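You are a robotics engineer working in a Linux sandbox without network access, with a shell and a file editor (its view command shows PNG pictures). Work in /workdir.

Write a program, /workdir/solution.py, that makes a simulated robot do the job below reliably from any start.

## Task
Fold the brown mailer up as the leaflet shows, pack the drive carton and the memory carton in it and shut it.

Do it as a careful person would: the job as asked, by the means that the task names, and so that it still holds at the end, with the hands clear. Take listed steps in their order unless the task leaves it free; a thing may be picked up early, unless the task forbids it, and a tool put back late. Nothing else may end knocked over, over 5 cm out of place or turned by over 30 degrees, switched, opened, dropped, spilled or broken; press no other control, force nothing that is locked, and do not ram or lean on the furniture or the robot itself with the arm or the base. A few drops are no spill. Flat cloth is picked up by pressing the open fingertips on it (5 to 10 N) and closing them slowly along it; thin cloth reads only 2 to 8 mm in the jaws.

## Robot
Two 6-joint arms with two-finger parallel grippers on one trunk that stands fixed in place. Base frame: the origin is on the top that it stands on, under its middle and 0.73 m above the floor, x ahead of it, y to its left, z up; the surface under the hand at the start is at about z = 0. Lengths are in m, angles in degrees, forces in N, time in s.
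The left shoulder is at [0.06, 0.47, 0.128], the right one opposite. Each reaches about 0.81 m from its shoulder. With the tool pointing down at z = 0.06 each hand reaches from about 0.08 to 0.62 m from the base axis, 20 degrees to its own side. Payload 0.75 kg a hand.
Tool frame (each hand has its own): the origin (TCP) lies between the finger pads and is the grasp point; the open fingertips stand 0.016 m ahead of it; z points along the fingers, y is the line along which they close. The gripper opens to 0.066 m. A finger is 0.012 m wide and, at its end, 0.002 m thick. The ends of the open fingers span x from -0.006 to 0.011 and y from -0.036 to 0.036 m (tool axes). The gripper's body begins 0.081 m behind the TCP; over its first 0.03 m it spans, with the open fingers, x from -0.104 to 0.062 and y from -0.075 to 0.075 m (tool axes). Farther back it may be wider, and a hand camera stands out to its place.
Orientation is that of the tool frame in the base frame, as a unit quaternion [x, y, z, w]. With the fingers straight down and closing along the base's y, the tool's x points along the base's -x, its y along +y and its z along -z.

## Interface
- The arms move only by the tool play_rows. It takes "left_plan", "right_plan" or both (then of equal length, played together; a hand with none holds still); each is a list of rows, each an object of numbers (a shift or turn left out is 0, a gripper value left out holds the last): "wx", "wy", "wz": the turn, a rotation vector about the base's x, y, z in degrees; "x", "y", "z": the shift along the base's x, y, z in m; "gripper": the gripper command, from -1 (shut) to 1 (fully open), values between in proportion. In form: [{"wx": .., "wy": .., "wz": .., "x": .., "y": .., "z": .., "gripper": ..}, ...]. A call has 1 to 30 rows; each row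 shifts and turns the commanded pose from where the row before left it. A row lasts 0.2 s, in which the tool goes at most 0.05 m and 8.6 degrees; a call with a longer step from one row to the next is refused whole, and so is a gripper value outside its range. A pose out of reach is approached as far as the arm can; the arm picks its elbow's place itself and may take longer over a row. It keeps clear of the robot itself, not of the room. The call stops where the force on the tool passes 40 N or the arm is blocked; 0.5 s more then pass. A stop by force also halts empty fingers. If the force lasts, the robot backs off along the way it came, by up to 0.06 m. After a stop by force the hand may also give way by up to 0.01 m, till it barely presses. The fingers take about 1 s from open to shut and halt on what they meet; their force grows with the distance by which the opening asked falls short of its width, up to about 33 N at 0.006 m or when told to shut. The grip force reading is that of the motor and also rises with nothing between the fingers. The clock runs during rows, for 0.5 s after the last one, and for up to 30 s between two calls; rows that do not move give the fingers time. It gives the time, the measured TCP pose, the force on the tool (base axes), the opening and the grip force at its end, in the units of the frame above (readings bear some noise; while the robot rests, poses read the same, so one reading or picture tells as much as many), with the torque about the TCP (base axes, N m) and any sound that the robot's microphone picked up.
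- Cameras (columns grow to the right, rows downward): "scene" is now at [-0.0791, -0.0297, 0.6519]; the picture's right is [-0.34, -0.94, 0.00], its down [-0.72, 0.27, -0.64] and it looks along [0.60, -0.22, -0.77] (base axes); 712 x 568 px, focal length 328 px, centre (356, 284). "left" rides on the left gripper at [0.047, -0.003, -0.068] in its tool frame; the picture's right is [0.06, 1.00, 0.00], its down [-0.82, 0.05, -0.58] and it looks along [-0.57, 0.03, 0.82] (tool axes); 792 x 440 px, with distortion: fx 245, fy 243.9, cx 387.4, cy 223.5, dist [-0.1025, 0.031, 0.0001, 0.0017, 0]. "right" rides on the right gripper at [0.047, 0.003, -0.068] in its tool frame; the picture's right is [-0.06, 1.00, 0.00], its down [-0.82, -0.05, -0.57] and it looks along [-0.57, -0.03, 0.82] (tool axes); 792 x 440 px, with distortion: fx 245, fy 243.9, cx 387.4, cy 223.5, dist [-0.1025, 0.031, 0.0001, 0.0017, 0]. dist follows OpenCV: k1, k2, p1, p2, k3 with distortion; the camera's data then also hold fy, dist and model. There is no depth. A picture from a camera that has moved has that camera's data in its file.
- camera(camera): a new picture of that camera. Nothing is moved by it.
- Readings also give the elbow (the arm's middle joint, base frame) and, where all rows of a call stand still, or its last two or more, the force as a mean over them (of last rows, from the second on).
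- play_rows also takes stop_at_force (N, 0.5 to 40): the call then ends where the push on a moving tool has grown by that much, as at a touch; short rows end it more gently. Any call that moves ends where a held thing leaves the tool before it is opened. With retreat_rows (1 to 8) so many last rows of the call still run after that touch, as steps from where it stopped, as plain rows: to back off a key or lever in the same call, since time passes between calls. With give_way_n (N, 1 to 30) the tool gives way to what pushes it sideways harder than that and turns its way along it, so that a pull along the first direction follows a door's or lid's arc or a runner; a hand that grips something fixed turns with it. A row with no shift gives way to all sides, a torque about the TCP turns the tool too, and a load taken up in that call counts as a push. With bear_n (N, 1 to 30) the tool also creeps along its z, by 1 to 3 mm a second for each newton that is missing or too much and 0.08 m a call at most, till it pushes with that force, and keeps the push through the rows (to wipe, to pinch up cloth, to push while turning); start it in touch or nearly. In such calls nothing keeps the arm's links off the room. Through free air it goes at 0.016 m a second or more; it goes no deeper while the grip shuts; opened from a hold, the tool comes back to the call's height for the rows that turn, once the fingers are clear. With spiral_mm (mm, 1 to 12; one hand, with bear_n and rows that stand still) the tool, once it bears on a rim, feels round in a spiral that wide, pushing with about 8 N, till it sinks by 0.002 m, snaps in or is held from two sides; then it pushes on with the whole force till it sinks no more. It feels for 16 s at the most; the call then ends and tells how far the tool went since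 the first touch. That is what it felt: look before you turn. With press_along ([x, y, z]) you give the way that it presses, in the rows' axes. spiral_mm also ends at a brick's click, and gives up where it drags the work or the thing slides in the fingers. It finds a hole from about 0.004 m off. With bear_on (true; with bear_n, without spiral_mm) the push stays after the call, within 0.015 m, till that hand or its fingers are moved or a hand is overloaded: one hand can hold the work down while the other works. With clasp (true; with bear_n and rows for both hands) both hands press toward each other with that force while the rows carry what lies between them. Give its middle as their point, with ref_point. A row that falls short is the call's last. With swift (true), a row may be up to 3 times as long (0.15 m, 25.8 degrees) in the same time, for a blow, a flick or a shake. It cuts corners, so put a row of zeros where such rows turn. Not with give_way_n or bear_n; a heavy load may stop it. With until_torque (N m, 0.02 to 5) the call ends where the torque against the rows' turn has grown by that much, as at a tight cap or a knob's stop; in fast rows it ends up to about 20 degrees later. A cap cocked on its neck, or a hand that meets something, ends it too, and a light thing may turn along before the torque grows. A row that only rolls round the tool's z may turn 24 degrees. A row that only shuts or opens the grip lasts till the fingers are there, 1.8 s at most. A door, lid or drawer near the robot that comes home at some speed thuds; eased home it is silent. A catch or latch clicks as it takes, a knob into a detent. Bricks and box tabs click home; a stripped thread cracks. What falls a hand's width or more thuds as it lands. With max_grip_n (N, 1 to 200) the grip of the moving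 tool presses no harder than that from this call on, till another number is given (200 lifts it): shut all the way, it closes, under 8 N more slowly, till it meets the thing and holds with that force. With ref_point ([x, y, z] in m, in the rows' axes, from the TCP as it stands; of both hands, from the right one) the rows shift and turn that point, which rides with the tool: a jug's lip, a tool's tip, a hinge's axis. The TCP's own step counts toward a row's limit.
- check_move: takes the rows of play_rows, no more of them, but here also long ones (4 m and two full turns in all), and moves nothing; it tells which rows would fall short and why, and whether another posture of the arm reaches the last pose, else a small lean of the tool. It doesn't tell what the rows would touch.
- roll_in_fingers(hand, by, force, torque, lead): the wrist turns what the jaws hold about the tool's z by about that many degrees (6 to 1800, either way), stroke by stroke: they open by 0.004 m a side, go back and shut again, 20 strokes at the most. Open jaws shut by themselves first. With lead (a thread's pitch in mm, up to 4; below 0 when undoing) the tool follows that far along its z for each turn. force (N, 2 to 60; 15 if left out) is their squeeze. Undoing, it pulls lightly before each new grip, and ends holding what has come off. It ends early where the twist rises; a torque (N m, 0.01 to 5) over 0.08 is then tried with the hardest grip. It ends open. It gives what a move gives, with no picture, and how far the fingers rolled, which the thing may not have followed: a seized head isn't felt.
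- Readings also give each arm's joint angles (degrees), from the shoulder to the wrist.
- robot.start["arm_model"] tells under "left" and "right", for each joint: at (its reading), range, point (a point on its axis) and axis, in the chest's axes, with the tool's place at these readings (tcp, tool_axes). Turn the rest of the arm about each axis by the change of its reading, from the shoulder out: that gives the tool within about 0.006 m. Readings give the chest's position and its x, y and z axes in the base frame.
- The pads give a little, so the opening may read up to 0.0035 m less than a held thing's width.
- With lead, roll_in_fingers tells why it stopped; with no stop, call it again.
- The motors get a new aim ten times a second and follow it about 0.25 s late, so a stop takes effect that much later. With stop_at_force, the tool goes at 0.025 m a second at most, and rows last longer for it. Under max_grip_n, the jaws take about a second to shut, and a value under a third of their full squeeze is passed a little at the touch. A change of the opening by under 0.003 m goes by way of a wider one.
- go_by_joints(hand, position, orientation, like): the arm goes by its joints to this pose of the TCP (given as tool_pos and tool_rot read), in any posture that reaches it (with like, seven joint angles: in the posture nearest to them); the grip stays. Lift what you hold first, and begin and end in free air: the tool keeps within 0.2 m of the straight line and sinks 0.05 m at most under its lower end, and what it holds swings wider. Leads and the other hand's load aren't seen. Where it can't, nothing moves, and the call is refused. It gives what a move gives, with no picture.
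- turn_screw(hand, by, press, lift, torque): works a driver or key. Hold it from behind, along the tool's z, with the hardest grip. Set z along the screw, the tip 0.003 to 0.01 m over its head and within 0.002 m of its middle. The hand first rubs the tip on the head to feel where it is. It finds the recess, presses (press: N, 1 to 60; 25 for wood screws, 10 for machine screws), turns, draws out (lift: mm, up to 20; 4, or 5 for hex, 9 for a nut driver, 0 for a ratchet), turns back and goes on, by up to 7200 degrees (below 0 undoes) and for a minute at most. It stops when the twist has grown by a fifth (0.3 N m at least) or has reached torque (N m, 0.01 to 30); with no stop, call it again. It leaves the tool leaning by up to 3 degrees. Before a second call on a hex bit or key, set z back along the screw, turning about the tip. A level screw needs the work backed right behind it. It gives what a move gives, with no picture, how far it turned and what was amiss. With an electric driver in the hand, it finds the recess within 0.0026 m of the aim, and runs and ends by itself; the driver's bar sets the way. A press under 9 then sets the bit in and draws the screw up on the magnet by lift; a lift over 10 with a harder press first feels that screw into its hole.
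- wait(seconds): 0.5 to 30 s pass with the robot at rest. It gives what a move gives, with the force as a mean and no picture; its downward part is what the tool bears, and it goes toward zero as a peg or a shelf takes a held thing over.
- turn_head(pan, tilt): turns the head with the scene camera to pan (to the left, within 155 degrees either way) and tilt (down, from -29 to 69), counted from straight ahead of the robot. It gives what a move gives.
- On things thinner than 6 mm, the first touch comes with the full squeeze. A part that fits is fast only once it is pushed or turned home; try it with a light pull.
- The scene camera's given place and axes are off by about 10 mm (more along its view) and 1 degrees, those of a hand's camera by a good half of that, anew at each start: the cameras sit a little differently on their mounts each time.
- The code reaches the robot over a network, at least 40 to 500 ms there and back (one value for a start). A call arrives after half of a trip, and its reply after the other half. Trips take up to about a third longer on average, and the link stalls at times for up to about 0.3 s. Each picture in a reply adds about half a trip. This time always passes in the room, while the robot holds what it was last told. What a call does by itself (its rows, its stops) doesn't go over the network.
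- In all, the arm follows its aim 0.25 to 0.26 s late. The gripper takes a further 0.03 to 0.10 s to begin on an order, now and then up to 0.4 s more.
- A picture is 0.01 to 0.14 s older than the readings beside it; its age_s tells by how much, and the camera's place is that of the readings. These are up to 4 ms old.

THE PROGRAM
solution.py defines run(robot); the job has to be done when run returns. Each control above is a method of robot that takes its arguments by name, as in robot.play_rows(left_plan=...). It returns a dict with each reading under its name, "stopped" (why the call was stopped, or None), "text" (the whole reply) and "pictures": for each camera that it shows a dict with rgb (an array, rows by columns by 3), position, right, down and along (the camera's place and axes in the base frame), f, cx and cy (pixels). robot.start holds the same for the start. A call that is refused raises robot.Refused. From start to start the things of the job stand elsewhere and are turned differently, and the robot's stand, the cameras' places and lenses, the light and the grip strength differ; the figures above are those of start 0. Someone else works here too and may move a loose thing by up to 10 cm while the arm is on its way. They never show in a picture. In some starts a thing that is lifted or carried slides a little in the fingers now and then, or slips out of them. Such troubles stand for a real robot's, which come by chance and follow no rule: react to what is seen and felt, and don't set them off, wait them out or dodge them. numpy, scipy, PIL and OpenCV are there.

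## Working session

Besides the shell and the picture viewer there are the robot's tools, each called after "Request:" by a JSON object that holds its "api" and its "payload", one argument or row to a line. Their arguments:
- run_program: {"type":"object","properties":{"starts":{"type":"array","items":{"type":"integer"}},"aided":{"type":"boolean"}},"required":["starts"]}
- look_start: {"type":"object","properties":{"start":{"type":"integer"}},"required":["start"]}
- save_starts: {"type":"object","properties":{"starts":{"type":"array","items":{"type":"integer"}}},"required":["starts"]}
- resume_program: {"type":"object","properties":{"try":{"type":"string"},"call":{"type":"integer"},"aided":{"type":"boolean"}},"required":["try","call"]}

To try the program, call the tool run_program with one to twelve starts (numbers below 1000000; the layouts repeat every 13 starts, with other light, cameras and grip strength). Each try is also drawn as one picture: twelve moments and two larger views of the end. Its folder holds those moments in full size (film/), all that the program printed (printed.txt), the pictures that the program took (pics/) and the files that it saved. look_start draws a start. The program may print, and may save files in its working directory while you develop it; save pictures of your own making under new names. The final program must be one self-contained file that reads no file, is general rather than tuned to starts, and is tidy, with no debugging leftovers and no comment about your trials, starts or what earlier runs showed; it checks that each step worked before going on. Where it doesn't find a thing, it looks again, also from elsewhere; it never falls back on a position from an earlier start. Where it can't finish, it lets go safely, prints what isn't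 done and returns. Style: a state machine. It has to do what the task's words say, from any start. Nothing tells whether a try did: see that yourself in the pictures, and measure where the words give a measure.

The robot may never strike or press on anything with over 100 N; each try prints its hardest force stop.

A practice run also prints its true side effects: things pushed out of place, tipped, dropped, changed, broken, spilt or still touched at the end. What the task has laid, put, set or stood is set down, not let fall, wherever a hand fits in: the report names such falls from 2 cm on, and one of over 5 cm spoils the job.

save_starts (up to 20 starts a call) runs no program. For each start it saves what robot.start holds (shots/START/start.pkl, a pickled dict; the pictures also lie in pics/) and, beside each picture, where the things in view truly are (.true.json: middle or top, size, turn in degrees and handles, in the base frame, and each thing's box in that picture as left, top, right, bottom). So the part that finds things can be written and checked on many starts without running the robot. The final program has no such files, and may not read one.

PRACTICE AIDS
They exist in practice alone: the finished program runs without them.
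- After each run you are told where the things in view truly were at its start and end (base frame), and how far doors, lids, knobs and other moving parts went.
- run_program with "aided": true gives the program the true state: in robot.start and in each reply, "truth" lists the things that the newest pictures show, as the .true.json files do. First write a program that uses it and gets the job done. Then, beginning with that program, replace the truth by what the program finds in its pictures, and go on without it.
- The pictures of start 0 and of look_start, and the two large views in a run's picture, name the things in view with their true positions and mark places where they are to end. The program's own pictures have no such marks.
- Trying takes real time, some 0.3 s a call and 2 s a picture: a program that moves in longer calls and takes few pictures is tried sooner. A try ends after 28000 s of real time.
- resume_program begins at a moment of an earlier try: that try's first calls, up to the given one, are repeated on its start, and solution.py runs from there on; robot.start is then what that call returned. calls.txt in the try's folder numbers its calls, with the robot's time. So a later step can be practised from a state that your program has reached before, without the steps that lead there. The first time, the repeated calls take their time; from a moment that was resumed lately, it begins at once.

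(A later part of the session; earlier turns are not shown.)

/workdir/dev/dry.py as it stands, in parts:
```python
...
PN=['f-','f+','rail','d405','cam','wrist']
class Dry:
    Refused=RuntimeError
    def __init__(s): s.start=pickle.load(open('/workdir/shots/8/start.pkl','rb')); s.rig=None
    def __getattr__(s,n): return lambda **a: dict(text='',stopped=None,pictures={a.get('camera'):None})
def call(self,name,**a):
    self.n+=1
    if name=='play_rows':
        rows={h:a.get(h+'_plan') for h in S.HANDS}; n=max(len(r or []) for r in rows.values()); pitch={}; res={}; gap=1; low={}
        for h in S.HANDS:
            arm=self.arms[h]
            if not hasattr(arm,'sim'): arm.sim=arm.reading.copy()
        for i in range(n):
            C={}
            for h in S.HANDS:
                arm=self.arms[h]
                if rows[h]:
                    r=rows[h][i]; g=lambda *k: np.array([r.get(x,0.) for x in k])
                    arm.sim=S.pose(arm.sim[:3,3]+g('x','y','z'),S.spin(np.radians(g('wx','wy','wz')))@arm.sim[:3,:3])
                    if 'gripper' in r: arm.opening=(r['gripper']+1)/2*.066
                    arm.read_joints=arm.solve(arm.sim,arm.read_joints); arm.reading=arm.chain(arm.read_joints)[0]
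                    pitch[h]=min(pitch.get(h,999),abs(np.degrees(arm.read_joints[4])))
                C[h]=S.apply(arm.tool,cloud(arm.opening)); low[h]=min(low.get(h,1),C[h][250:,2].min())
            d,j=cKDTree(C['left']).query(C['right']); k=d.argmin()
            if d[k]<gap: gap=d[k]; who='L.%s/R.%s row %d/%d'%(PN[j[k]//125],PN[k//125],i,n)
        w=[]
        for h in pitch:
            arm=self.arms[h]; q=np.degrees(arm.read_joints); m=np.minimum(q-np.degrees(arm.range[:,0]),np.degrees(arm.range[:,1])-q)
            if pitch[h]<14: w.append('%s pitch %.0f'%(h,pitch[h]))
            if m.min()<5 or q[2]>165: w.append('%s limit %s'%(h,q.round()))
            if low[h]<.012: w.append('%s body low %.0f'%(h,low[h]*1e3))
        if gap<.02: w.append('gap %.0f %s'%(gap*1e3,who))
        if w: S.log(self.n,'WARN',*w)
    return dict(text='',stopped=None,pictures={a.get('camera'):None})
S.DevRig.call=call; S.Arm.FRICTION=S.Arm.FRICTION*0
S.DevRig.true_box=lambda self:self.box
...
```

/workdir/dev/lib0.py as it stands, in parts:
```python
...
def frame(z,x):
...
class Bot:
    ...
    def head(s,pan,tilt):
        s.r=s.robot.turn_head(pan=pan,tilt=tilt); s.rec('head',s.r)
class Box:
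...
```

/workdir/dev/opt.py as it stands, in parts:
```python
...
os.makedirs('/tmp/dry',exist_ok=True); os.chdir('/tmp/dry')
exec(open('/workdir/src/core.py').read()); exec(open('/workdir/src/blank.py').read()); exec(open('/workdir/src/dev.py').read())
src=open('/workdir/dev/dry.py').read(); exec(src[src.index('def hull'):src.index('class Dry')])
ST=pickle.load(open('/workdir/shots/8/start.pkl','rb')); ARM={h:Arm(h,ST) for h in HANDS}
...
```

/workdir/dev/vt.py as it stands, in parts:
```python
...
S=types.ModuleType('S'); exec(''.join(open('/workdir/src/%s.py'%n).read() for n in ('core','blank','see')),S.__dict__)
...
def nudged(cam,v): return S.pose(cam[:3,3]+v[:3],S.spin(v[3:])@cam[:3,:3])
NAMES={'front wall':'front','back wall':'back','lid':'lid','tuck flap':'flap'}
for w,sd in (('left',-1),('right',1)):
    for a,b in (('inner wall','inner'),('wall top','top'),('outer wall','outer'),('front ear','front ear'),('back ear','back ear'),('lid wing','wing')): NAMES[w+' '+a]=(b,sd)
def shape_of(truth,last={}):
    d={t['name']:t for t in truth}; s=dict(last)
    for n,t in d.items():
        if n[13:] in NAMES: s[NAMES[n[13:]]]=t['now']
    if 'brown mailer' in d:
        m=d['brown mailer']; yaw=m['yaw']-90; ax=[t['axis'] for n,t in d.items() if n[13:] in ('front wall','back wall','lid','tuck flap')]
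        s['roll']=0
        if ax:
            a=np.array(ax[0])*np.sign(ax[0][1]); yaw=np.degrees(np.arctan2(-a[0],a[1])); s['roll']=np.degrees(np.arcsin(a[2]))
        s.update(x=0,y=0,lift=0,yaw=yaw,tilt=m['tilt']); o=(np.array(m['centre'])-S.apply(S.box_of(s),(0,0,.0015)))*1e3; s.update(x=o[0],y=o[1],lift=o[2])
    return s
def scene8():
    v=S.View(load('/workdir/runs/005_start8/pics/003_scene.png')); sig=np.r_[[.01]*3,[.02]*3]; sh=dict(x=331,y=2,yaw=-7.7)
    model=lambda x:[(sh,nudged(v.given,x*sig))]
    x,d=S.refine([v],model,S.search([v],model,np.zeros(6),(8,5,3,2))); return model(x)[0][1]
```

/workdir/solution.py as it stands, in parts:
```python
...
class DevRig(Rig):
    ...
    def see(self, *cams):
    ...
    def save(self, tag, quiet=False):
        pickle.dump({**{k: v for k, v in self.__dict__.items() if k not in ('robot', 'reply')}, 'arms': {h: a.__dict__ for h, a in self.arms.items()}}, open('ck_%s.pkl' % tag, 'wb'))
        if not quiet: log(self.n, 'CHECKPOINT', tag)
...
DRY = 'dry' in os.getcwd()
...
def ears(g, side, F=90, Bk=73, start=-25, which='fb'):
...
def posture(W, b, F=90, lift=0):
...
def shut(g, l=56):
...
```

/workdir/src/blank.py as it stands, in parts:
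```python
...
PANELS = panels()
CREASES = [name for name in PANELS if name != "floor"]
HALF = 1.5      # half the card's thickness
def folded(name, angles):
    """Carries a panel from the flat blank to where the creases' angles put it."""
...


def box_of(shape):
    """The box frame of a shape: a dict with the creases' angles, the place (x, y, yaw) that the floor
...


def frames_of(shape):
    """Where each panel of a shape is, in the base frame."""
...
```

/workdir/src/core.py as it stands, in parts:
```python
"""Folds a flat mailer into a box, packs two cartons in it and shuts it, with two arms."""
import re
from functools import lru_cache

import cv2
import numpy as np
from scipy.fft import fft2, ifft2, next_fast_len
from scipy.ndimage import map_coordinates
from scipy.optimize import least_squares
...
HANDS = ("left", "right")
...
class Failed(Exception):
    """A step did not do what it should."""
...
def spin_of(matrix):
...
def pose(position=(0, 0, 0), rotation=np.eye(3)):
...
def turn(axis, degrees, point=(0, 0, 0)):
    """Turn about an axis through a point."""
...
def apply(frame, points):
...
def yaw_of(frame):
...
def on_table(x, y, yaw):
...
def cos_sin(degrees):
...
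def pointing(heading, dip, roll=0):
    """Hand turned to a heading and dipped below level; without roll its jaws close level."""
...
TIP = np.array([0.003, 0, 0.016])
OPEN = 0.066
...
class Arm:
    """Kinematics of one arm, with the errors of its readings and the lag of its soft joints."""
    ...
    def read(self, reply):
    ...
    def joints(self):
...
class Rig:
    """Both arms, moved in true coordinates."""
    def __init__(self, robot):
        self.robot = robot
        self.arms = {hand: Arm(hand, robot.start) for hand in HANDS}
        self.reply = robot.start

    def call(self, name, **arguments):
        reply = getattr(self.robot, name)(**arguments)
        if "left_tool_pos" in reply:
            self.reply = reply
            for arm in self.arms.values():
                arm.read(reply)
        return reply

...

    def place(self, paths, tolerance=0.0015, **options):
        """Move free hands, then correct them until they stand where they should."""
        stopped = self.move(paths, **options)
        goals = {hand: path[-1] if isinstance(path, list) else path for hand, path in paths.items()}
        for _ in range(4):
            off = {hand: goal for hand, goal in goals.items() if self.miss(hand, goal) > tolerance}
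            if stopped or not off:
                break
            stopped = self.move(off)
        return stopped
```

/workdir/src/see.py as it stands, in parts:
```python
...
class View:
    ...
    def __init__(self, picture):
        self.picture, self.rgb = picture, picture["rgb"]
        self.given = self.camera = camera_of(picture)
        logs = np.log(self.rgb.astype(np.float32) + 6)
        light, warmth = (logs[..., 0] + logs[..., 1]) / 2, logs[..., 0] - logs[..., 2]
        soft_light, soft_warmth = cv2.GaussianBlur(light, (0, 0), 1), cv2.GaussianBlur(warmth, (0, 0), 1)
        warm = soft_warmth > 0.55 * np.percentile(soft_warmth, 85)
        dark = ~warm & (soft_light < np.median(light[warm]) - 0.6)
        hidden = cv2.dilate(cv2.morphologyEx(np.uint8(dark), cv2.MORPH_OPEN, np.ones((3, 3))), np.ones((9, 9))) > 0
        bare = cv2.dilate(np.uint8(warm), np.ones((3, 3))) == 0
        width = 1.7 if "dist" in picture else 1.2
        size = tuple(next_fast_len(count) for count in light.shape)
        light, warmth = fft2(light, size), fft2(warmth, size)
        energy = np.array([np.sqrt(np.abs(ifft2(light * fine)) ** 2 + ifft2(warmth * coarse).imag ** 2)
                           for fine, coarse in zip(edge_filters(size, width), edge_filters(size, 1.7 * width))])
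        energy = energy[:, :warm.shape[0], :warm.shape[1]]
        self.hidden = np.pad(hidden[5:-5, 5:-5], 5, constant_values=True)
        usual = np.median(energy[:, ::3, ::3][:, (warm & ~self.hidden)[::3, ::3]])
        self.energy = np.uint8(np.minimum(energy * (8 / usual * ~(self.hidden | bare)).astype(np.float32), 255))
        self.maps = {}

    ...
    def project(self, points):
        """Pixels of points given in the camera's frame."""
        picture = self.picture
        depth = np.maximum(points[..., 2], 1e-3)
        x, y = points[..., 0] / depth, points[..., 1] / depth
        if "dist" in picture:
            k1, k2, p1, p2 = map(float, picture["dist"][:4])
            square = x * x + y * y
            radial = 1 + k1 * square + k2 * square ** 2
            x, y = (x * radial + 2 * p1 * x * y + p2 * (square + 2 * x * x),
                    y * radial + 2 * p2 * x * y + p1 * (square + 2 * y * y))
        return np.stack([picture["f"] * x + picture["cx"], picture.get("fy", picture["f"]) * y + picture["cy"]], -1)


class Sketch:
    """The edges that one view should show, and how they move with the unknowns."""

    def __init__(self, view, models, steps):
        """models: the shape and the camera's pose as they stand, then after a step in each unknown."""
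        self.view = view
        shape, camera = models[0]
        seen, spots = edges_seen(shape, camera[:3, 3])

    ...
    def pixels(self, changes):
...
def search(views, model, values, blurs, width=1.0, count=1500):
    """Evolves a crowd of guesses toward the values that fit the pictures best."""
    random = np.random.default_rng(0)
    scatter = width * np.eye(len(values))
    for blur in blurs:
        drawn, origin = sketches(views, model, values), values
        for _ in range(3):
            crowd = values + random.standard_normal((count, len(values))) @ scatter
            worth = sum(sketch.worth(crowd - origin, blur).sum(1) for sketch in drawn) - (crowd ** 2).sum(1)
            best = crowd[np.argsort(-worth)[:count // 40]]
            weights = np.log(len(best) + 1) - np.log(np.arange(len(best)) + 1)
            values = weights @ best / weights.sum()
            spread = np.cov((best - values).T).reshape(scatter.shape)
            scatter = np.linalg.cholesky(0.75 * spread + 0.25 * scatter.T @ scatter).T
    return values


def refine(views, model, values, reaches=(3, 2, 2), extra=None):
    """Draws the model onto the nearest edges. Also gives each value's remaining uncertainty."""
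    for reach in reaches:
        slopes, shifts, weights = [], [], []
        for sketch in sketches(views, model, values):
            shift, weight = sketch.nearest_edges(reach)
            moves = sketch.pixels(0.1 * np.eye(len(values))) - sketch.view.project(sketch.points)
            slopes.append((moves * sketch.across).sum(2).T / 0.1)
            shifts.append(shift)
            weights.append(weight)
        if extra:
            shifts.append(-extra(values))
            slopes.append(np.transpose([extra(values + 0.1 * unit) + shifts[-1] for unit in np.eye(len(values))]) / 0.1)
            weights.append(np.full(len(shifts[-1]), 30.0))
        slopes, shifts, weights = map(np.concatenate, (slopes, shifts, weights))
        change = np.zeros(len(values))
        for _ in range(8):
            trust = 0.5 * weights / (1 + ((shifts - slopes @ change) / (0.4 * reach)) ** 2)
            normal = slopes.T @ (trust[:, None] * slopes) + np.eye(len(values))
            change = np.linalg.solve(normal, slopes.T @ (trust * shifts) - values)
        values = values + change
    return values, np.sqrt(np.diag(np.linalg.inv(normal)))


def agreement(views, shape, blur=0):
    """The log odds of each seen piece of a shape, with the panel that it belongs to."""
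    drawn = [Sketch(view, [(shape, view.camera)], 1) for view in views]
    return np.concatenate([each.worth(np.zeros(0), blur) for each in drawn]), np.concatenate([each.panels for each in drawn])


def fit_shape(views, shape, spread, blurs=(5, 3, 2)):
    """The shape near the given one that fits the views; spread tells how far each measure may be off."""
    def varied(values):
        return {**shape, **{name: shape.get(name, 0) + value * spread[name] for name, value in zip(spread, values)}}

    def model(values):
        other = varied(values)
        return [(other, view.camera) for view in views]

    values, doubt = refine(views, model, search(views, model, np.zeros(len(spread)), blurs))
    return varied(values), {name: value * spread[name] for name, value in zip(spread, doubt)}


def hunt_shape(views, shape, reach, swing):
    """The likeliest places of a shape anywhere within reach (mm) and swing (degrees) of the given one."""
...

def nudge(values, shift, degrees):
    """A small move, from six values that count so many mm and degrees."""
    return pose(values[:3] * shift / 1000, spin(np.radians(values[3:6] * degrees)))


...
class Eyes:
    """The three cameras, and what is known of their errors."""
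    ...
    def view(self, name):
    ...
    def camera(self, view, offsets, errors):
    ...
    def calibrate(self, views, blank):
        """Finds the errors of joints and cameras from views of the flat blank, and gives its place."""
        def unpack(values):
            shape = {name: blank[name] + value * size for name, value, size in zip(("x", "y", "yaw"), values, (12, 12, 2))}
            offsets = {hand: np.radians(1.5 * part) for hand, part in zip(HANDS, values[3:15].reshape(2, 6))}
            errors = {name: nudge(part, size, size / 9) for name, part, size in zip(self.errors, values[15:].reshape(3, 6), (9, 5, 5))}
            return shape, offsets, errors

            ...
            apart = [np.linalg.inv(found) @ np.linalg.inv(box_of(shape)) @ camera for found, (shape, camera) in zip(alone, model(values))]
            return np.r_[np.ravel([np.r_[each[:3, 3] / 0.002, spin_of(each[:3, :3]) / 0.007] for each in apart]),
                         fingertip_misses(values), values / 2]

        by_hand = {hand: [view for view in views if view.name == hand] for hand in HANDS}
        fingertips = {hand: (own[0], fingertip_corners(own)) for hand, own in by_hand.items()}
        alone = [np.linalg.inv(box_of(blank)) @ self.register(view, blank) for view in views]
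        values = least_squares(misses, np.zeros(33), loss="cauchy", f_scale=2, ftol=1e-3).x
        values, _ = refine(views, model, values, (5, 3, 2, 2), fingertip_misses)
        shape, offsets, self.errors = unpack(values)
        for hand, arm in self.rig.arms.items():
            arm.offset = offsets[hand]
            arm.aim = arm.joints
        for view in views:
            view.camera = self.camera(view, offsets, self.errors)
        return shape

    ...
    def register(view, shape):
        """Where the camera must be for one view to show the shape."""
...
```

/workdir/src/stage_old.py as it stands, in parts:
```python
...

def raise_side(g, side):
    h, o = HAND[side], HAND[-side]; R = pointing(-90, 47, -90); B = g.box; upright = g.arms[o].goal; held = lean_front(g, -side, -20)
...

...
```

```bash
cd /workdir; python3 - <<'E'
s=open('src/see.py').read()
s=s.replace("offsets = {hand: np.radians(1.5 * part) for hand","offsets = {hand: np.radians(part * [1, 1, 1, 2, 2, 3.5]) for hand")
s=s.replace('''        dark = ~warm & (soft_light < np.median(light[warm]) - 0.6)
''','''        dark = soft_light < np.median(light[warm]) - np.where(warm, 1.1, 0.55)
''')
s=s.replace('''def agreement(views, shape, blur=0):
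    """The log odds of each seen piece of a shape, with the panel that it belongs to."""
    drawn = [Sketch(view, [(shape, view.camera)], 1) for view in views]
    return np.concatenate([each.worth(np.zeros(0), blur) for each in drawn]), np.concatenate([each.panels for each in drawn])
''','''def evidence(views, shape, blur=0):
    """The log odds of each piece of a shape that the views should show."""
    worth = np.concatenate([Sketch(view, [(shape, view.camera)], 1).worth(np.zeros(0), blur) for view in views])
    return worth[worth != 0]


def agreement(views, shape):
    """About 1 where the views show the shape, and near 0 where they do not."""
    worth = evidence(views, shape)
    return worth.sum() / max(len(worth), 40)
''')
s=s.replace('''def fit_shape(views, shape, spread, blurs=(5, 3, 2)):''','''def fit_shape(views, shape, spread, blurs=(7, 4, 3, 2)):''')
s=s.replace('''    values, doubt = refine(views, model, search(views, model, np.zeros(len(spread)), blurs))
    return varied(values), {name: value * spread[name] for name, value in zip(spread, doubt)}
''','''    start = np.zeros(len(spread))
    fits = [refine(views, model, values) for values in (start, search(views, model, start, blurs, 1.3),
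                                                       search(views, model, start, blurs[2:], 0.7))]
    return varied(max(fits, key=lambda values: evidence(views, varied(values)).sum() - (values ** 2).sum()))
''')
s=s.replace("    return values, np.sqrt(np.diag(np.linalg.inv(normal)))","    return values").replace(" Also gives each value's remaining uncertainty.","").replace("values, _ = refine","values = refine")
s=s.replace('''def nudge(values''','''def find_carton(view, carton, heights):
    """The frame of a carton's foot, x along it, from its colour; None if the view does not show it whole."""
    hue, saturation, value = np.moveaxis(cv2.cvtColor(cv2.GaussianBlur(view.rgb, (0, 0), 0.8), cv2.COLOR_RGB2HSV), -1, 0)
    mask = np.uint8((np.abs(hue.astype(int) - carton.hue) < 20) & (saturation > 95) & (value > 35))
    v, u = np.nonzero(cv2.morphologyEx(mask, cv2.MORPH_OPEN, np.ones((2, 2))))
    if len(u) < 40:
        return None
    points = view.on_level(np.c_[u, v] - 0.5, heights + carton.height / 2000)
    points = points[np.linalg.norm(points - [0.25, -0.1], axis=1) < 0.5]
    for reach in (0.1, 0.075):
        if len(points) < 40:
            return None
        points = points[np.linalg.norm(points - np.median(points, 0), axis=1) < reach]
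    middle, size, yaw = cv2.minAreaRect(np.float32(points * 1000))
    if not (-6 < max(size) - carton.length < 22 and -8 < min(size) - carton.width < 22):
        return None
    return pose((0, 0, heights)) @ on_table(*np.divide(middle, 1000), yaw + 90 * (size[1] > size[0]))


def nudge(values''')
s=s.replace('''class Sketch:''','''    def on_level(self, pixels, height):
        """Where on a level plane the pixels lie; far away for those above the horizon."""
        picture = self.picture
        lens = np.array([[picture["f"], 0, picture["cx"]], [0, picture.get("fy", picture["f"]), picture["cy"]], [0, 0, 1]])
        rays = cv2.undistortPoints(pixels[:, None], lens, np.array(picture.get("dist", np.zeros(5)), float))[:, 0]
        rays = np.c_[rays, np.ones(len(rays))] @ self.camera[:3, :3].T
        return self.camera[:2, 3] + rays[:, :2] * (height - self.camera[2, 3]) / np.minimum(rays[:, 2:], -1e-3)


class Sketch:''').replace('''picture["cy"]], -1)


    def on_level''','''picture["cy"]], -1)

    def on_level''')
open('src/see.py','w').write(s)
s=open('src/core.py').read()
s=s.replace("import re\n","import re\nfrom collections import Counter, namedtuple\n")
s=s.replace('''        self.reply = robot.start

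''','''        self.clicks = 0

''').replace('''            self.reply = reply
''','''            self.clicks += " ".join(re.findall(r"heard:.*", reply["text"])).count("click")
''')
open('src/core.py','w').write(s)
E
sed -i 's/S.agreement(\[v\],\([a-zA-Z]*\))\[0\].mean()/S.agreement([v],\1)/g; s/x,d=S.refine/x=S.refine/' dev/vt.py
cat > src/job.py <<'E'


# ---------------------------------------------------------------- the job
# Places are in mm here. They are written for the left side of the box and mirrored for the right.

HAND = {1: "left", -1: "right"}
MIRROR = np.diag([1.0, -1, 1, 1])
Carton = namedtuple("Carton", "name hue length width height place")
CARTONS = (Carton("drive carton", 108, 104, 54, 18, 30), Carton("memory carton", 65, 88, 46, 17, -35))
PLACE = {"x": 6, "y": 6, "yaw": 2}                              # how far a mailer on the table may be off
HELD = {"x": 7, "y": 6, "yaw": 3, "tilt": 3, "lift": 1.5, "roll": 1, "front": 3, "back": 4, "lid": 1.5}


def placed(position, rotation, point=TIP):
    """The pose of a hand that has a point of its own at the position."""
    return pose(np.asarray(position, float) / 1000 - rotation @ point, rotation)


def mirrored(frame, side):
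    return frame if side > 0 else MIRROR @ frame @ MIRROR


def fingertip(which, opening=OPEN):
    return TIP + [0, which * (opening / 2 + 0.001), 0]


def backed(tool, distance):
    return tool @ pose((0, 0, -distance / 1000))


def spot(panel, angles, point):
    """Where a point of the flat blank gets to when the creases are folded."""
    return apply(folded(panel, angles), np.asarray(point, float) / 1000) * 1000


def apart(a, b):
    """How far, at the most, the corners of two box frames lie from each other."""
    corners = np.array([(0.06, 0.1, 0), (-0.06, -0.1, 0), (0.06, -0.1, 0)])
    return np.linalg.norm(apply(a, corners) - apply(b, corners), axis=1).max() * 1000


def require(condition, problem):
    if not condition:
        raise Failed(problem)


class Job:
    """A state machine: each state is a method that checks its own work and names the next state."""

    def __init__(self, robot):
        self.rig = Rig(robot)
        self.arms = self.rig.arms
        self.eyes = Eyes(self.rig)
        self.shape = {"x": 280, "y": 40, "yaw": 0}      # what is known of the mailer
        self.side = -1                                  # the side that is being built
        self.holder = None                              # the hand that holds the mailer
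        self.clicks = Counter()
        self.to_pack = list(CARTONS)
        self.failures = Counter()

    def run(self, state="survey"):
        while state != "done":
            state = self.step(state)

    def step(self, state):
        try:
            return getattr(self, state)()
        except Failed as failure:
            print(f"{state}: {failure}")
            return "done"

    # ------------------------------------------------------------ tools of the states

    @property
    def box(self):
        return box_of(self.shape)

    def at(self, side, position, rotation, point=TIP):
        return self.box @ mirrored(placed(position, rotation, point), side)

    def over(self, side, position, heading, dip, point=TIP):
        """Like at, but heading and dip count from the table, however the box is tipped."""
        tipped = (turn(Z, -self.shape["yaw"]) @ self.box)[:3, :3]
        return self.at(side, position, mirrored(pose(rotation=tipped), side)[:3, :3].T @ pointing(heading, dip), point)

    @staticmethod
    def parked(side):
        return mirrored(placed((270, 300, 190), pointing(-40, 80)), side)

    def park(self, *sides):
        self.rig.move({HAND[side]: self.parked(side) for side in sides}, speed=0.2)

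    def look(self, spread, expect=None, hands=(), scan=None):
        """Brings what is known of the mailer up to date; tells how far it lay from where it was thought to."""
        views = [self.eyes.view(name) for name in ("scene", *hands)]
        guess = {**self.shape, **(expect or {})}
        shape = fit_shape(views, guess, spread)
        if agreement(views, shape) < 0.7:
            others = [fit_shape(views, other, {**spread, **PLACE}) for other in hunt_shape(views[:1], guess, 120, 30)]
            shape = max([shape, *others], key=lambda each: evidence(views, each).sum())
        for name, angles in (scan or {}).items():
            shape[name] = max(angles, key=lambda angle: evidence(views, {**shape, name: angle}, 2).sum())
        if scan:
            shape = fit_shape(views, shape, {**spread, **dict.fromkeys(scan, 3)})
        self.fit = agreement(views, shape)
        require(self.fit > 0.45, "the mailer is not seen")
        self.shape = shape
        return apart(box_of(guess), self.box)

    def approach(self, paths, spread=PLACE, **options):
        """Brings hands to their places by the mailer and makes sure that it still lies there."""
        self.rig.place(paths(), **{"tolerance": 0.003, **options})
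        shifted = self.look(spread)
        require(shifted < 20, "the mailer has been moved")
        if shifted > 2:
            self.rig.place({hand: path[-1] if isinstance(path, list) else path for hand, path in paths().items()}, tolerance=0.003)

    def hold(self, side, panel):
        """Notes how a hand holds a panel."""
        self.holder, self.held_panel = HAND[side], panel
        self.posture = {name: self.shape.get(name, 0) for name in ("x", "y", "yaw", "tilt", "roll", "lift", "front")}
        self.grasp = np.linalg.inv(self.box @ folded(panel, self.shape)) @ self.arms[self.holder].tool

    def carry(self, speed=0.1, **goal):
        """The holder leads the mailer into another posture."""
        start, self.posture = self.posture, {**self.posture, "roll": 0, **goal}
        postures = [{name: start[name] + share * (self.posture[name] - start[name]) for name in start}
                    for share in np.linspace(0, 1, 5)[1:]]
        path = [box_of(posture) @ folded(self.held_panel, posture) @ self.grasp for posture in postures]
        self.rig.move({self.holder: path}, speed, free=False, hold=1)
        self.shape.update(self.posture, lift=max(self.posture["lift"], 0))

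    # ------------------------------------------------------------ states

    def survey(self):
        """Finds the blank, and from its pictures the errors of the cameras and the joints."""
        self.rig.move({HAND[side]: self.parked(side) for side in HAND}, speed=0.2, grip=dict.fromkeys(HANDS, OPEN))
        for pan, tilt in ((0, 60), (0, 50), (-20, 58), (20, 58)):
            self.rig.call("turn_head", pan=pan, tilt=tilt)
            scene = self.eyes.view("scene")
            blank = hunt_shape([scene], {"x": 280, "y": 40, "yaw": 0}, 180, 66)[0]
            scene.camera = self.eyes.register(scene, blank)
            if agreement([scene], blank) > 0.7:
                break
        else:
            raise Failed("the flat mailer is not found")
        views = [scene]
        for position, bearing in (((220, 230, 150), (-60, 50, -80)), ((320, 100, 100), (-10, 90, -70)),
                                  ((370, 230, 140), (-130, 55, -80)), ((360, 220, 140), (-90, 45, 30)),
                                  ((170, 90, 150), (-80, 55, 40)), ((230, 210, 110), (-30, 50, 100))):
            self.rig.move({HAND[side]: mirrored(placed(position, pointing(*bearing)), side) for side in HAND}, speed=0.2, hold=1)
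            views += [self.eyes.view(hand) for hand in HANDS]
        self.park(1, -1)
        self.shape = self.eyes.calibrate(views, blank)
        require(np.median([agreement([view], self.shape) for view in views]) > 0.6, "the pictures of the blank disagree")
        return "align"

    def align(self):
        """Slides the blank under two fingertips to where both arms work best."""
        goal = {"x": 255, "y": 65, "yaw": 15}

        def tips(shape, height):
            return {HAND[side]: box_of(shape) @ placed((0, side * 84, height), pointing(-side * 80 - 0.7 * shape["yaw"], 62))
                    for side in HAND}

        self.look(PLACE)
        for _ in range(6):
            off = {name: goal[name] - self.shape[name] for name in goal}
            if max(abs(off["x"]), abs(off["y"]), 2 * abs(off["yaw"])) < 13:
                return "lift_ear"
            self.approach(lambda: tips(self.shape, 25), grip=dict.fromkeys(HANDS, 0))
            beyond = {name: goal[name] + np.clip(0.3 * off[name], -6, 6) for name in goal}
            self.rig.move(tips(self.shape, -2), speed=0.04)
            self.rig.move(tips(beyond, -2), speed=0.05, free=False)
            self.rig.move(tips(beyond, 25), speed=0.05, free=False)
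            self.look({"x": 12, "y": 12, "yaw": 4}, goal)
        raise Failed("the blank does not slide")

    def lift_ear(self):
        """The right hand pins the blank; a left fingertip bears on the edge of the front ear and raises it."""
        ear, lower = ("front ear", 1), fingertip(1)
        pin, rod = pointing(90, 55, 90), pointing(-149, 66, -90)
        edge, outward = np.array([112.0, 137, 0]), np.array([*cos_sin(31), 0])
        self.rig.move({"right": self.at(1, (-40, -60, 60), pin), "left": self.at(1, (90, 170, 80), pointing(-120, 75, -45))},
                      grip={"left": OPEN, "right": 0})
        self.rig.move({"right": self.at(1, (-35, 40, 30), pin), "left": self.at(1, edge + 12 * outward + 50 * Z, rod, lower)})
        for _ in range(4):
            self.approach(lambda: {"right": self.at(1, (-33, 50, 20), pin), "left": self.at(1, edge + 10 * outward + 12 * Z, rod, lower)})
            radial = (apply(self.box, edge / 1000) - self.arms["left"].points[0]) * [1, 1, 0] @ self.box[:3, :3]
            radial /= np.linalg.norm(radial)
            push = -24 * (outward - 0.6 * (outward @ radial) * radial)
            self.rig.move({"right": self.at(1, (-33, 45, -15), pin), "left": self.at(1, edge + 10 * outward - 8 * Z, rod, lower)}, speed=0.04)
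            self.rig.move({"left": self.at(1, edge + push - 5 * Z, rod, lower)}, speed=0.04, free=False)
            self.rig.move({"left": [self.at(1, spot(ear, {ear: angle, "front": angle / 4}, edge) + push, rod, lower)
                                    for angle in (15, 30, 42)]}, speed=0.03, free=False)
            self.rig.move({"left": self.at(1, edge + 20 * outward + 35 * Z, rod, lower), "right": self.at(1, (-33, 45, 20), pin)},
                          speed=0.06, free=False)
            self.look({**PLACE, "front": 1}, hands=["left"], scan={ear: range(0, 50, 3)})
            if self.shape[ear] > 14:
                return "raise_front"
        raise Failed("the front ear does not come off the table")

    def raise_front(self):
        """The left hand slips a finger under the raised ear, grips it and creases the front wall by it."""
        ear, lower, pin = ("front ear", 1), fingertip(1), pointing(90, 55, 90)
        grasp = placed((88, 105, HALF), pointing(-120, 0, -90))
        scoop = (folded(ear, {ear: 58}) @ grasp)[:3, :3]

        def by_ear(front):
            return self.box @ folded(ear, {ear: min(80, 58 + 0.4 * front), "front": front}) @ grasp

        self.rig.place({"left": [self.at(1, (112, 165, 30), scoop, lower), self.at(1, (105, 160, 6), scoop, lower)],
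                        "right": self.at(1, (0, -15, 20), pin)}, tolerance=0.003)
        self.rig.move({"right": self.at(1, (0, -20, -15), pin)}, speed=0.05)
        self.rig.move({"left": [self.at(1, (98, 135, 5), scoop, lower), self.at(1, (87, 102, 8), scoop, lower)]}, speed=0.05)
        self.rig.move({"left": by_ear(0)}, speed=0.025, grip={"left": 0}, free=False, hold=4)
        require(self.arms["left"].opening > 0.001, "the front ear is not gripped")
        self.rig.move({"left": [by_ear(front) for front in (15, 30, 45, 60, 72, 85)]}, speed=0.06, free=False, hold=3)
        self.rig.move({"left": by_ear(55)}, speed=0.06, free=False)
        self.rig.move({}, grip={"left": 0.03}, hold=3)
        self.rig.move({"left": backed(by_ear(55), 70)}, speed=0.08, free=False)
        self.rig.move({"right": self.at(1, (0, -25, 40), pin)}, speed=0.06, free=False)
        self.rig.move({"right": self.at(1, (-40, -190, 130), pointing(40, 70)), "left": self.at(1, (80, 130, 120), pointing(-90, 85))})
        self.look({**PLACE, "front": 6, ear: 6}, {"front": 44, ear: 46}, scan={"front": range(0, 70, 4)})
        require(self.shape["front"] > 25, "the front wall does not stay up")
        return "grip_front"

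    def grip_front(self):
        """The left hand takes the front wall upright between its jaws; it holds the mailer by it from now on."""
        hand = pointing(-90, 72)
        astride = lambda: self.at(1, (86, 45, 4), hand)
        self.approach(lambda: {"left": [backed(astride(), 85), backed(astride(), 50)]}, grip={"left": OPEN})
        self.rig.move({"left": astride()}, speed=0.06)
        self.rig.move({"left": self.at(1, (57, 45, 4), hand)}, speed=0.025, grip={"left": 0}, free=False, hold=4)
        require(0.001 < self.arms["left"].opening < 0.004, "the front wall is not gripped")
        self.look({**PLACE, "front": 1}, {"front": 90})
        self.hold(1, "front")
        return "raise_back"

    def raise_back(self):
        """The right hand pins the back wall while the left tips the floor up and over against it."""
        pin = pointing(-30, 50, -30)
        self.carry(x=349, y=60, yaw=0)
        self.look(HELD)
        flat = dict(self.shape)
        self.rig.place({"right": [self.at(-1, (-114, 130, 90), pin), self.at(-1, (-114, 80, 20), pin)]}, grip={"right": 0}, tolerance=0.003)
        self.rig.move({"right": self.at(-1, (-112, 82, -12), pin)}, speed=0.04)
        self.carry(tilt=50, front=50)
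        self.carry(tilt=95, front=30, lift=-8)
        self.rig.move({"right": [box_of(flat) @ mirrored(placed(position, pin), -1)
                                 for position in ((-118, 84, 10), (-170, 140, 20), (-150, 230, 90))]}, speed=0.08, free=False)
        self.carry(tilt=122, lift=-10)
        self.carry(tilt=60, front=50, lift=0, x=369)
        self.carry(tilt=0, front=90)
        self.carry(x=299)
        self.look({**HELD, "back": 3}, {"back": 53}, scan={"back": range(0, 80, 2)})
        require(self.shape["back"] > 40, "the back wall does not stay up")
        return "fold_ears"

    def fold_ears(self):
        """The free hand pushes the two ears of its side far round, so that they stay about square."""
        side = self.side
        hand = HAND[side]
        for name, wall, way in (("back ear", "back", -1), ("front ear", "front", 1))[::side]:
            def tip(angle, reach=38):
                return spot((name, 1), {wall: self.shape[wall], (name, 1): angle}, (way * 96, 95 + reach, -3))

            def finger(angle):
                if way > 0:
                    return pointing(-90, 45, -90)
                return pointing(-100 - (self.shape["back"] > 70) * 25 * np.clip(angle / 90, 0, 1), 42, -90)

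            for _ in range(3):
                if self.shape.get((name, side), 0) > 62:
                    break
                self.rig.place({hand: [self.at(side, tip(-25, 75) + 15 * Z, finger(0)), self.at(side, tip(-25), finger(0))]},
                               tolerance=0.004, grip={hand: 0})
                self.rig.place({hand: [self.at(side, tip(angle), finger(angle)) for angle in range(0, 151, 30)]}, speed=0.08, tolerance=0.004)
                self.rig.move({hand: [self.at(side, tip(100), finger(100)), self.at(side, (way * 25, 170, 50), finger(0))]}, speed=0.1, free=False)
                self.look(HELD, {(name, side): 75}, hands=[hand], scan={(name, side): range(0, 100, 4)})
            require(self.shape[name, side] > 62, f"the {hand} {name} does not stay folded")
        self.rig.move({hand: self.at(side, (40, 250, 120), pointing(-90, 70))})
        return "lay_back"

    def lay_back(self):
        """Tips the mailer onto its back wall: the table then keeps that wall square."""
        if self.side < 0:
            self.carry(tilt=66, front=60, lift=-2, x=419)
            self.carry(tilt=90, front=90, lift=-6)
        else:
            self.carry(tilt=86, lift=-4, x=399)
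        self.look(HELD, {"back": 88})
        for _ in range(2):
            if self.shape["tilt"] > 87:
                break
            self.carry(0.03, x=self.posture["x"] - 2 * (90 - self.shape["tilt"]))
            self.look(HELD, {"x": self.shape["x"] + 2 * (90 - self.shape["tilt"]), "tilt": 89})
        require(self.shape["back"] > 81, "the back wall is not square")
        return "raise_side"

    def raise_side(self):
        """A fingertip sweeps the side wall up against the ears."""
        side = self.side
        hand = HAND[side]

        def behind(angle, reach):
            cos, sin = cos_sin(angle)
            return 37, 98 + reach * cos + 6 * sin, HALF + reach * sin - 6 * cos

        self.rig.place({hand: [self.over(side, (100, 220, 40), -100, 60), self.over(side, (100, 260, -30), -115, 60),
                               self.over(side, (35, 200, -25), -115, 60)]}, grip={hand: 0}, tolerance=0.004)
        self.rig.move({hand: [self.over(side, behind(angle, reach), heading, dip) for angle, reach, heading, dip in (
            (0, 100, -115, 60), (20, 100, -115, 60), (40, 100, -115, 60), (60, 95, -105, 50), (88, 85, -105, 50))]}, speed=0.06, free=False)
        self.rig.move({hand: self.over(side, (35, 175, 70), -100, 55)})
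        self.look({**HELD, ("outer", side): 6}, {("outer", side): 52, ("front ear", side): 87, ("back ear", side): 87},
                  scan={("outer", side): range(0, 90, 4)})
        require(self.shape["outer", side] > 30, f"the {hand} side wall does not stay up")
        return "roll_inner"

    def span(self, outer, inner, x=-5, dip=22):
        """The pose and opening that put the working hand's fingertips at two (y, z) places in the box."""
        gap = np.subtract(outer, inner)
        opening = (np.hypot(*gap) - 2) / 1000
        return self.over(self.side, (x, *inner), np.degrees(np.arctan2(gap[1], gap[0])), dip, fingertip(-1, opening)), opening

    def stroke(self, spans, exact=False, **options):
        hand = HAND[self.side]
        poses, openings = map(list, zip(*spans))
        if exact:
            self.rig.place({hand: poses}, grip={hand: openings}, **options)
        else:
            self.rig.move({hand: poses}, grip={hand: openings}, free=False, **options)

    def roll_inner(self):
        """One finger keeps the outer wall upright while the other rolls the inner wall over and down to its slots."""
        side = self.side
        hand, outer, top, inner = HAND[side], ("outer", side), ("top", side), ("inner", side)
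        spread = {**HELD, outer: 3, top: 8, inner: 8}
        clicks = self.rig.clicks
        self.stroke([(self.over(side, position, heading, dip), 0.05) for position, heading, dip in (
            ((20, 190, 40), -95, 55), ((20, 200, 40), -70, 68), ((0, 200, 40), -35, 55))]
                    + [self.span((212, 26), (172, 58), dip=30)], exact=True, tolerance=0.003)
        self.stroke([self.span((174, 39), (135, 72), dip=27), self.span((139, 45), (102, 81))], speed=0.06)
        self.look(spread, {outer: 89, top: 4, inner: 3, ("front ear", side): 90, ("back ear", side): 90})
        self.stroke([self.span((122, 48), (85, 84)), self.span((102, 50), (64, 85)), self.span((100, 46), (54, 72))], speed=0.04)
        self.look(spread, {top: 60, inner: 13})
        self.stroke([self.span((100, 38), (54, 56)), self.span((100, 25), (63, 35), -12, 26)], speed=0.04)
        self.look(spread, {top: 80, inner: 40})
        self.stroke([self.span((101, 12), (76, 12), -18, 28)], exact=True, speed=0.04, tolerance=0.002)
        self.stroke([self.span((101, 22), (84, 22), -18, 28), self.span((101, 32), (88.5, 32), -18, 28)], speed=0.015)
        self.look(spread, {outer: 90, top: 78, inner: 100})
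        if self.rig.clicks < clicks + 2:
            self.seat_tabs()
        self.clicks[side] += self.rig.clicks - clicks
        self.shape.update({outer: 90, top: 80, inner: 100})
        return "hand_over" if side < 0 else "set_down"

    def seat_tabs(self):
        """Squeezes the double wall, then leans on it with a light grip: its foot swings over the slots."""
        hand = HAND[self.side]
        self.rig.move({}, grip={hand: 0}, hold=5)
        self.rig.move({}, grip={hand: 0}, hold=5, max_grip_n=10)
        upright, pivot = self.arms[hand].tool, apply(self.box, (0, self.side * 0.094, 0.045))
        self.rig.move({hand: [turn(self.side * self.box[:3, 0], angle, pivot) @ upright for angle in (5, 10, 15, 19)]},
                      speed=0.02, hold=2, free=False)
        self.rig.move({hand: upright}, grip={hand: 0.02}, hold=3, free=False, max_grip_n=200)

    def hand_over(self):
        """The right hand takes the finished right wall, and stands the mailer up for its left side."""
        self.rig.place({"right": self.over(-1, (-10, 94.5, 14), 0, 30)}, grip={"right": 0.024}, speed=0.06)
        self.rig.move({}, grip={"right": 0}, hold=5)
        require(0.006 < self.arms["right"].opening < 0.012, "the right wall is not double")
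        self.rig.move({}, grip={"left": 0.04}, hold=3)
        self.rig.move({"left": backed(self.arms["left"].goal, 80)}, speed=0.08)
        self.rig.move({"left": self.over(1, (90, 200, 110), -40, 55)}, grip={"left": 0})
        self.look(HELD)
        self.hold(-1, "floor")
        self.carry(tilt=0, lift=-2, x=309, y=40, yaw=0)
        self.look(HELD)
        self.side = 1
        return "fold_ears"

    def set_down(self):
        """Stands the folded box on the table and lets go of it."""
        self.rig.move({"left": backed(self.arms["left"].goal, 60)}, speed=0.08, grip={"left": 0.02})
        self.rig.move({"left": self.over(1, (60, 230, 100), -50, 55)}, grip={"left": 0})
        self.look(HELD)
        self.hold(-1, "floor")
        self.carry(tilt=0, lift=-3, x=255, y=0, yaw=0)
        self.rig.move({}, grip={"right": 0.024}, hold=3)
        self.rig.move({"right": backed(self.arms["right"].goal, 80)}, speed=0.06)
        self.rig.move({"right": self.at(-1, (60, 200, 150), pointing(-60, 75))})
        self.holder = None
        self.look({"x": 10, "y": 8, "yaw": 3, "back": 2, "front": 1}, {"lift": 0, "roll": 0, "tilt": 0, "back": 85, "front": 84, "lid": 0})
        return "press_tabs"

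    def press_tabs(self):
        """Presses down each side wall whose tabs have not been heard to click."""
        for side, hand in HAND.items():
            for x in (30, 15):
                if self.clicks[side] >= 2:
                    break
                clicks, finger = self.rig.clicks, pointing(-90, 80)
                self.approach(lambda: {hand: [self.at(side, (60, 170, 130), finger), self.at(side, (x, 93, 110), finger),
                                              self.at(side, (x, 93, 76), finger)]}, grip={hand: 0}, tolerance=0.0015)
                self.rig.move({hand: self.at(side, (x, 93, 50), finger)}, speed=0.03, hold=2)
                self.rig.move({hand: [self.at(side, (x, 93, 100), finger), self.at(side, (60, 200, 150), finger)]}, speed=0.08, free=False)
                self.clicks[side] += self.rig.clicks - clicks
            require(self.clicks[side] >= 2, f"the tabs of the {hand} wall do not click")
        return "pack"

    def pack(self):
        """The right hand sets the next carton down in the box."""
        carton, down = self.to_pack[0], pointing(0, 90)
        self.park(1, -1)
        self.look({**PLACE, "back": 2})
        place = self.locate(carton, "scene")
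        for height in (130, 60, 60, 60):
            self.rig.place({"right": place @ placed((15, 0, height), down)}, grip={"right": OPEN})
            before, place = place, self.locate(carton, "right")
            if height < 100 and apart(before, place) < 12:
                break
        self.rig.place({"right": place @ placed((15, 0, 30), down)})
        self.rig.move({"right": place @ placed((15, 0, 6), down)}, speed=0.06)
        self.rig.move({}, grip={"right": 0}, hold=5)
        gripped = lambda: abs(self.arms["right"].opening * 1000 + 2 - carton.width) < 4
        require(gripped(), f"the {carton.name} is not gripped")
        inside = lambda x, z: self.at(1, (x, carton.place, z), down)
        self.rig.move({"right": [place @ placed((15, 0, 120), down), self.at(1, (40, -150, 125), pointing(25, 90))]})
        self.approach(lambda: {"right": [inside(30, 100), inside(15, 82)]}, tolerance=0.0015)
        require(gripped(), f"the {carton.name} has slipped out")
        self.rig.move({"right": inside(15, 40)}, speed=0.05)
        self.rig.place({"right": inside(13, 12)}, speed=0.05)
        self.rig.move({}, grip={"right": carton.width / 1000 + 0.006}, hold=4)
        self.rig.move({"right": [inside(15, 50), inside(30, 110)]}, speed=0.08)
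        self.look(PLACE)
        self.rig.move({"right": self.at(-1, (40, 170, 150), pointing(-30, 80))})
        self.to_pack.pop(0)
        return "pack" if self.to_pack else "fold_wings"

    def locate(self, carton, camera):
        place = find_carton(self.eyes.view(camera), carton, 0.004)
        require(place is not None, f"the {carton.name} is not seen")
        return place @ turn(Z, 180 * (abs((yaw_of(place) - 30 + 180) % 360 - 180) > 90))

    def on_wing(self, side, wing, lid, back, reach=31):
        cos, sin = cos_sin(10)
        grasp = placed((-197, 86.8 + reach, HALF), np.array([[sin, 0, cos], [cos, 0, -sin], [0, 1, 0]]))
        return self.box @ mirrored(folded(("wing", 1), {"back": back, "lid": lid, ("wing", 1): wing}) @ grasp, side)

    def fold_wings(self):
        """Each hand grips a wing of the lid and folds it; together they lead the wings into the box."""
        self.park(1, -1)
        self.look({**PLACE, "back": 2, "lid": 1})
        back = lambda: self.shape["back"] + self.shape["lid"]
        self.approach(lambda: {HAND[side]: [backed(self.on_wing(side, 0, 0, back(), 60), 110), backed(self.on_wing(side, 0, 0, back()), 45)]
                               for side in HAND}, grip=dict.fromkeys(HANDS, 0.04))
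        self.rig.place({HAND[side]: self.on_wing(side, 0, 0, back()) for side in HAND}, speed=0.08, tolerance=0.003)
        self.rig.move({}, grip=dict.fromkeys(HANDS, 0), hold=5)
        require(min(arm.opening for arm in self.arms.values()) > 0.001, "the lid's wings are not gripped")
        self.shape.update(x=232, y=0, yaw=0)
        for rows, speed in ((((0, 0, back()), (25, 0, 84), (50, 0, 84), (72, 0, 84), (94, 0, 84)), 0.08),
                            (((94, 20, 88), (93, 35, 88), (91, 55, 88)), 0.06)):
            self.rig.move({HAND[side]: [self.on_wing(side, *row) for row in rows] for side in HAND}, speed, free=False, hold=1)
        self.look({**PLACE, "back": 1, "lid": 4}, {"back": 87, "lid": 57, ("wing", 1): 88, ("wing", -1): 88})
        require(self.shape["lid"] > 48, "the wings do not go into the box")
        return "fold_flap"

    def leave_wing(self, side):
        hand = HAND[side]
        self.rig.move({}, grip={hand: 0.036}, hold=3)
        behind = backed(self.arms[hand].goal, 38)
        self.rig.move({hand: behind}, speed=0.06, free=False)
        self.rig.move({hand: pose(side * 0.07 * self.box[:3, 1]) @ behind})

    def on_lid(self, lid, gap):
        return self.at(-1, spot("lid", {"back": 87, "lid": lid}, (-167, 0, -gap)), pointing(-70, 55))

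    def fold_flap(self):
        """The left hand creases the tuck flap, while the right keeps the lid half shut."""
        cos, sin = cos_sin(15)
        grasp = placed((-274, 69, HALF), np.array([[cos, 0, -sin], [-sin, 0, -cos], [0, 1, 0]]))

        def on_flap(flap, lid):
            return self.box @ folded("flap", {"back": 87, "lid": lid, "flap": flap}) @ grasp

        lid = self.shape["lid"] + self.shape["back"] - 87
        self.leave_wing(1)
        self.rig.place({"left": [self.at(1, (70, 190, 160), pointing(-130, 30)), backed(on_flap(0, lid), 80), backed(on_flap(0, lid), 40)]},
                       grip={"left": 0.05}, tolerance=0.003)
        self.rig.place({"left": on_flap(0, lid)}, speed=0.08, tolerance=0.003)
        self.rig.move({}, grip={"left": 0}, hold=5)
        require(self.arms["left"].opening > 0.001, "the tuck flap is not gripped")
        self.leave_wing(-1)
        self.rig.place({"right": [self.at(-1, (60, 170, 190), pointing(-120, 55)), self.on_lid(lid, 70), self.on_lid(lid, 12)]}, grip={"right": 0})
        self.rig.place({"right": self.on_lid(53, 1)}, speed=0.04)
        self.rig.move({"left": [on_flap(flap, 53) for flap in (20, 40, 60, 75, 88)]}, speed=0.08, free=False, hold=1)
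        self.rig.move({"left": [on_flap(flap, 53) for flap in (65, 48)]}, speed=0.08, free=False)
        self.rig.move({}, grip={"left": 0.04}, hold=3)
        self.rig.move({"left": backed(on_flap(48, 53), 45)}, speed=0.08)
        self.look({**PLACE, "lid": 3, "flap": 6}, {"lid": 52, "flap": 43})
        require(self.shape["flap"] > 25, "the tuck flap does not stay creased")
        return "shut_lid"

    def shut_lid(self):
        """A left fingertip steers the flap in behind the front wall as the right lowers the lid."""
        finger, press = pointing(-130, 42), pointing(-100, 40)

        def by_flap(flap, lid, reach, gap=2.5):
            return self.at(1, spot("flap", {"back": 87, "lid": lid, "flap": flap}, (-236.3 - reach, 0, -gap)), finger)

        self.rig.place({"left": [self.at(1, (70, 110, 190), pointing(-110, 30)), by_flap(45, 53, 46, 40), by_flap(45, 53, 46, 14)]},
                       grip={"left": 0}, tolerance=0.003)
        self.rig.place({"left": [by_flap(flap, 53, 47) for flap in (45, 65, 85, 106)]}, speed=0.06, tolerance=0.003)
        self.look({**PLACE, "lid": 3, "flap": 4}, {"lid": 55, "flap": 97})
        self.rig.place({"left": by_flap(108, 66, 44), "right": self.on_lid(66, 0)}, speed=0.03, tolerance=0.003)
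        self.rig.move({"left": by_flap(100, 75, 28), "right": self.on_lid(76, -3)}, speed=0.03, free=False, hold=1)
        self.rig.place({"left": [by_flap(90, 73, 20, 15), self.at(1, (70, 60, 135), finger), self.at(1, (40, 60, 115), press)]}, tolerance=0.004)
        self.rig.move({"left": self.at(1, (42, 60, 58), press)}, speed=0.04, hold=3)
        self.rig.move({"left": self.at(1, (42, 60, 100), press), "right": self.at(-1, (-25, 0, 110), pointing(-70, 55))}, speed=0.05, free=False)
        self.park(1, -1)
        self.look({**PLACE, "lid": 5}, {"lid": 93, "flap": 84})
        require(self.shape["lid"] > 85, "the lid does not stay shut")
        return "done"
E
cat > src/dev.py <<'E'


# ---------------------------------------------------------------- DEV ONLY
import pickle, os, sys, glob, time, inspect, copy
np.set_printoptions(precision=1, suppress=True, linewidth=200)
LOG = open('log.txt', 'w'); DRY = 'dry' in os.getcwd(); VERBOSE = set()
def log(*a): print(*a, file=LOG, flush=True)
NAMES = {'front wall': 'front', 'back wall': 'back', 'lid': 'lid', 'tuck flap': 'flap'}
for w, sd in (('left', -1), ('right', 1)):
    for a, b in (('inner wall', 'inner'), ('wall top', 'top'), ('outer wall', 'outer'), ('front ear', 'front ear'), ('back ear', 'back ear'), ('lid wing', 'wing')): NAMES[w + ' ' + a] = (b, sd)
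def short(k): return {'front': 'F', 'back': 'B', 'lid': 'Lid', 'flap': 'Flap'}.get(k, k) if isinstance(k, str) else 'rl'[k[1] > 0] + '.' + {'inner': 'in', 'outer': 'S', 'front ear': 'fe', 'back ear': 'be', 'wing': 'w'}.get(k[0], k[0])
def true_shape(truth):
    d = {t['name']: t for t in truth}; s = {NAMES[n[13:]]: t['now'] for n, t in d.items() if n[13:] in NAMES}
    if 'brown mailer' in d:
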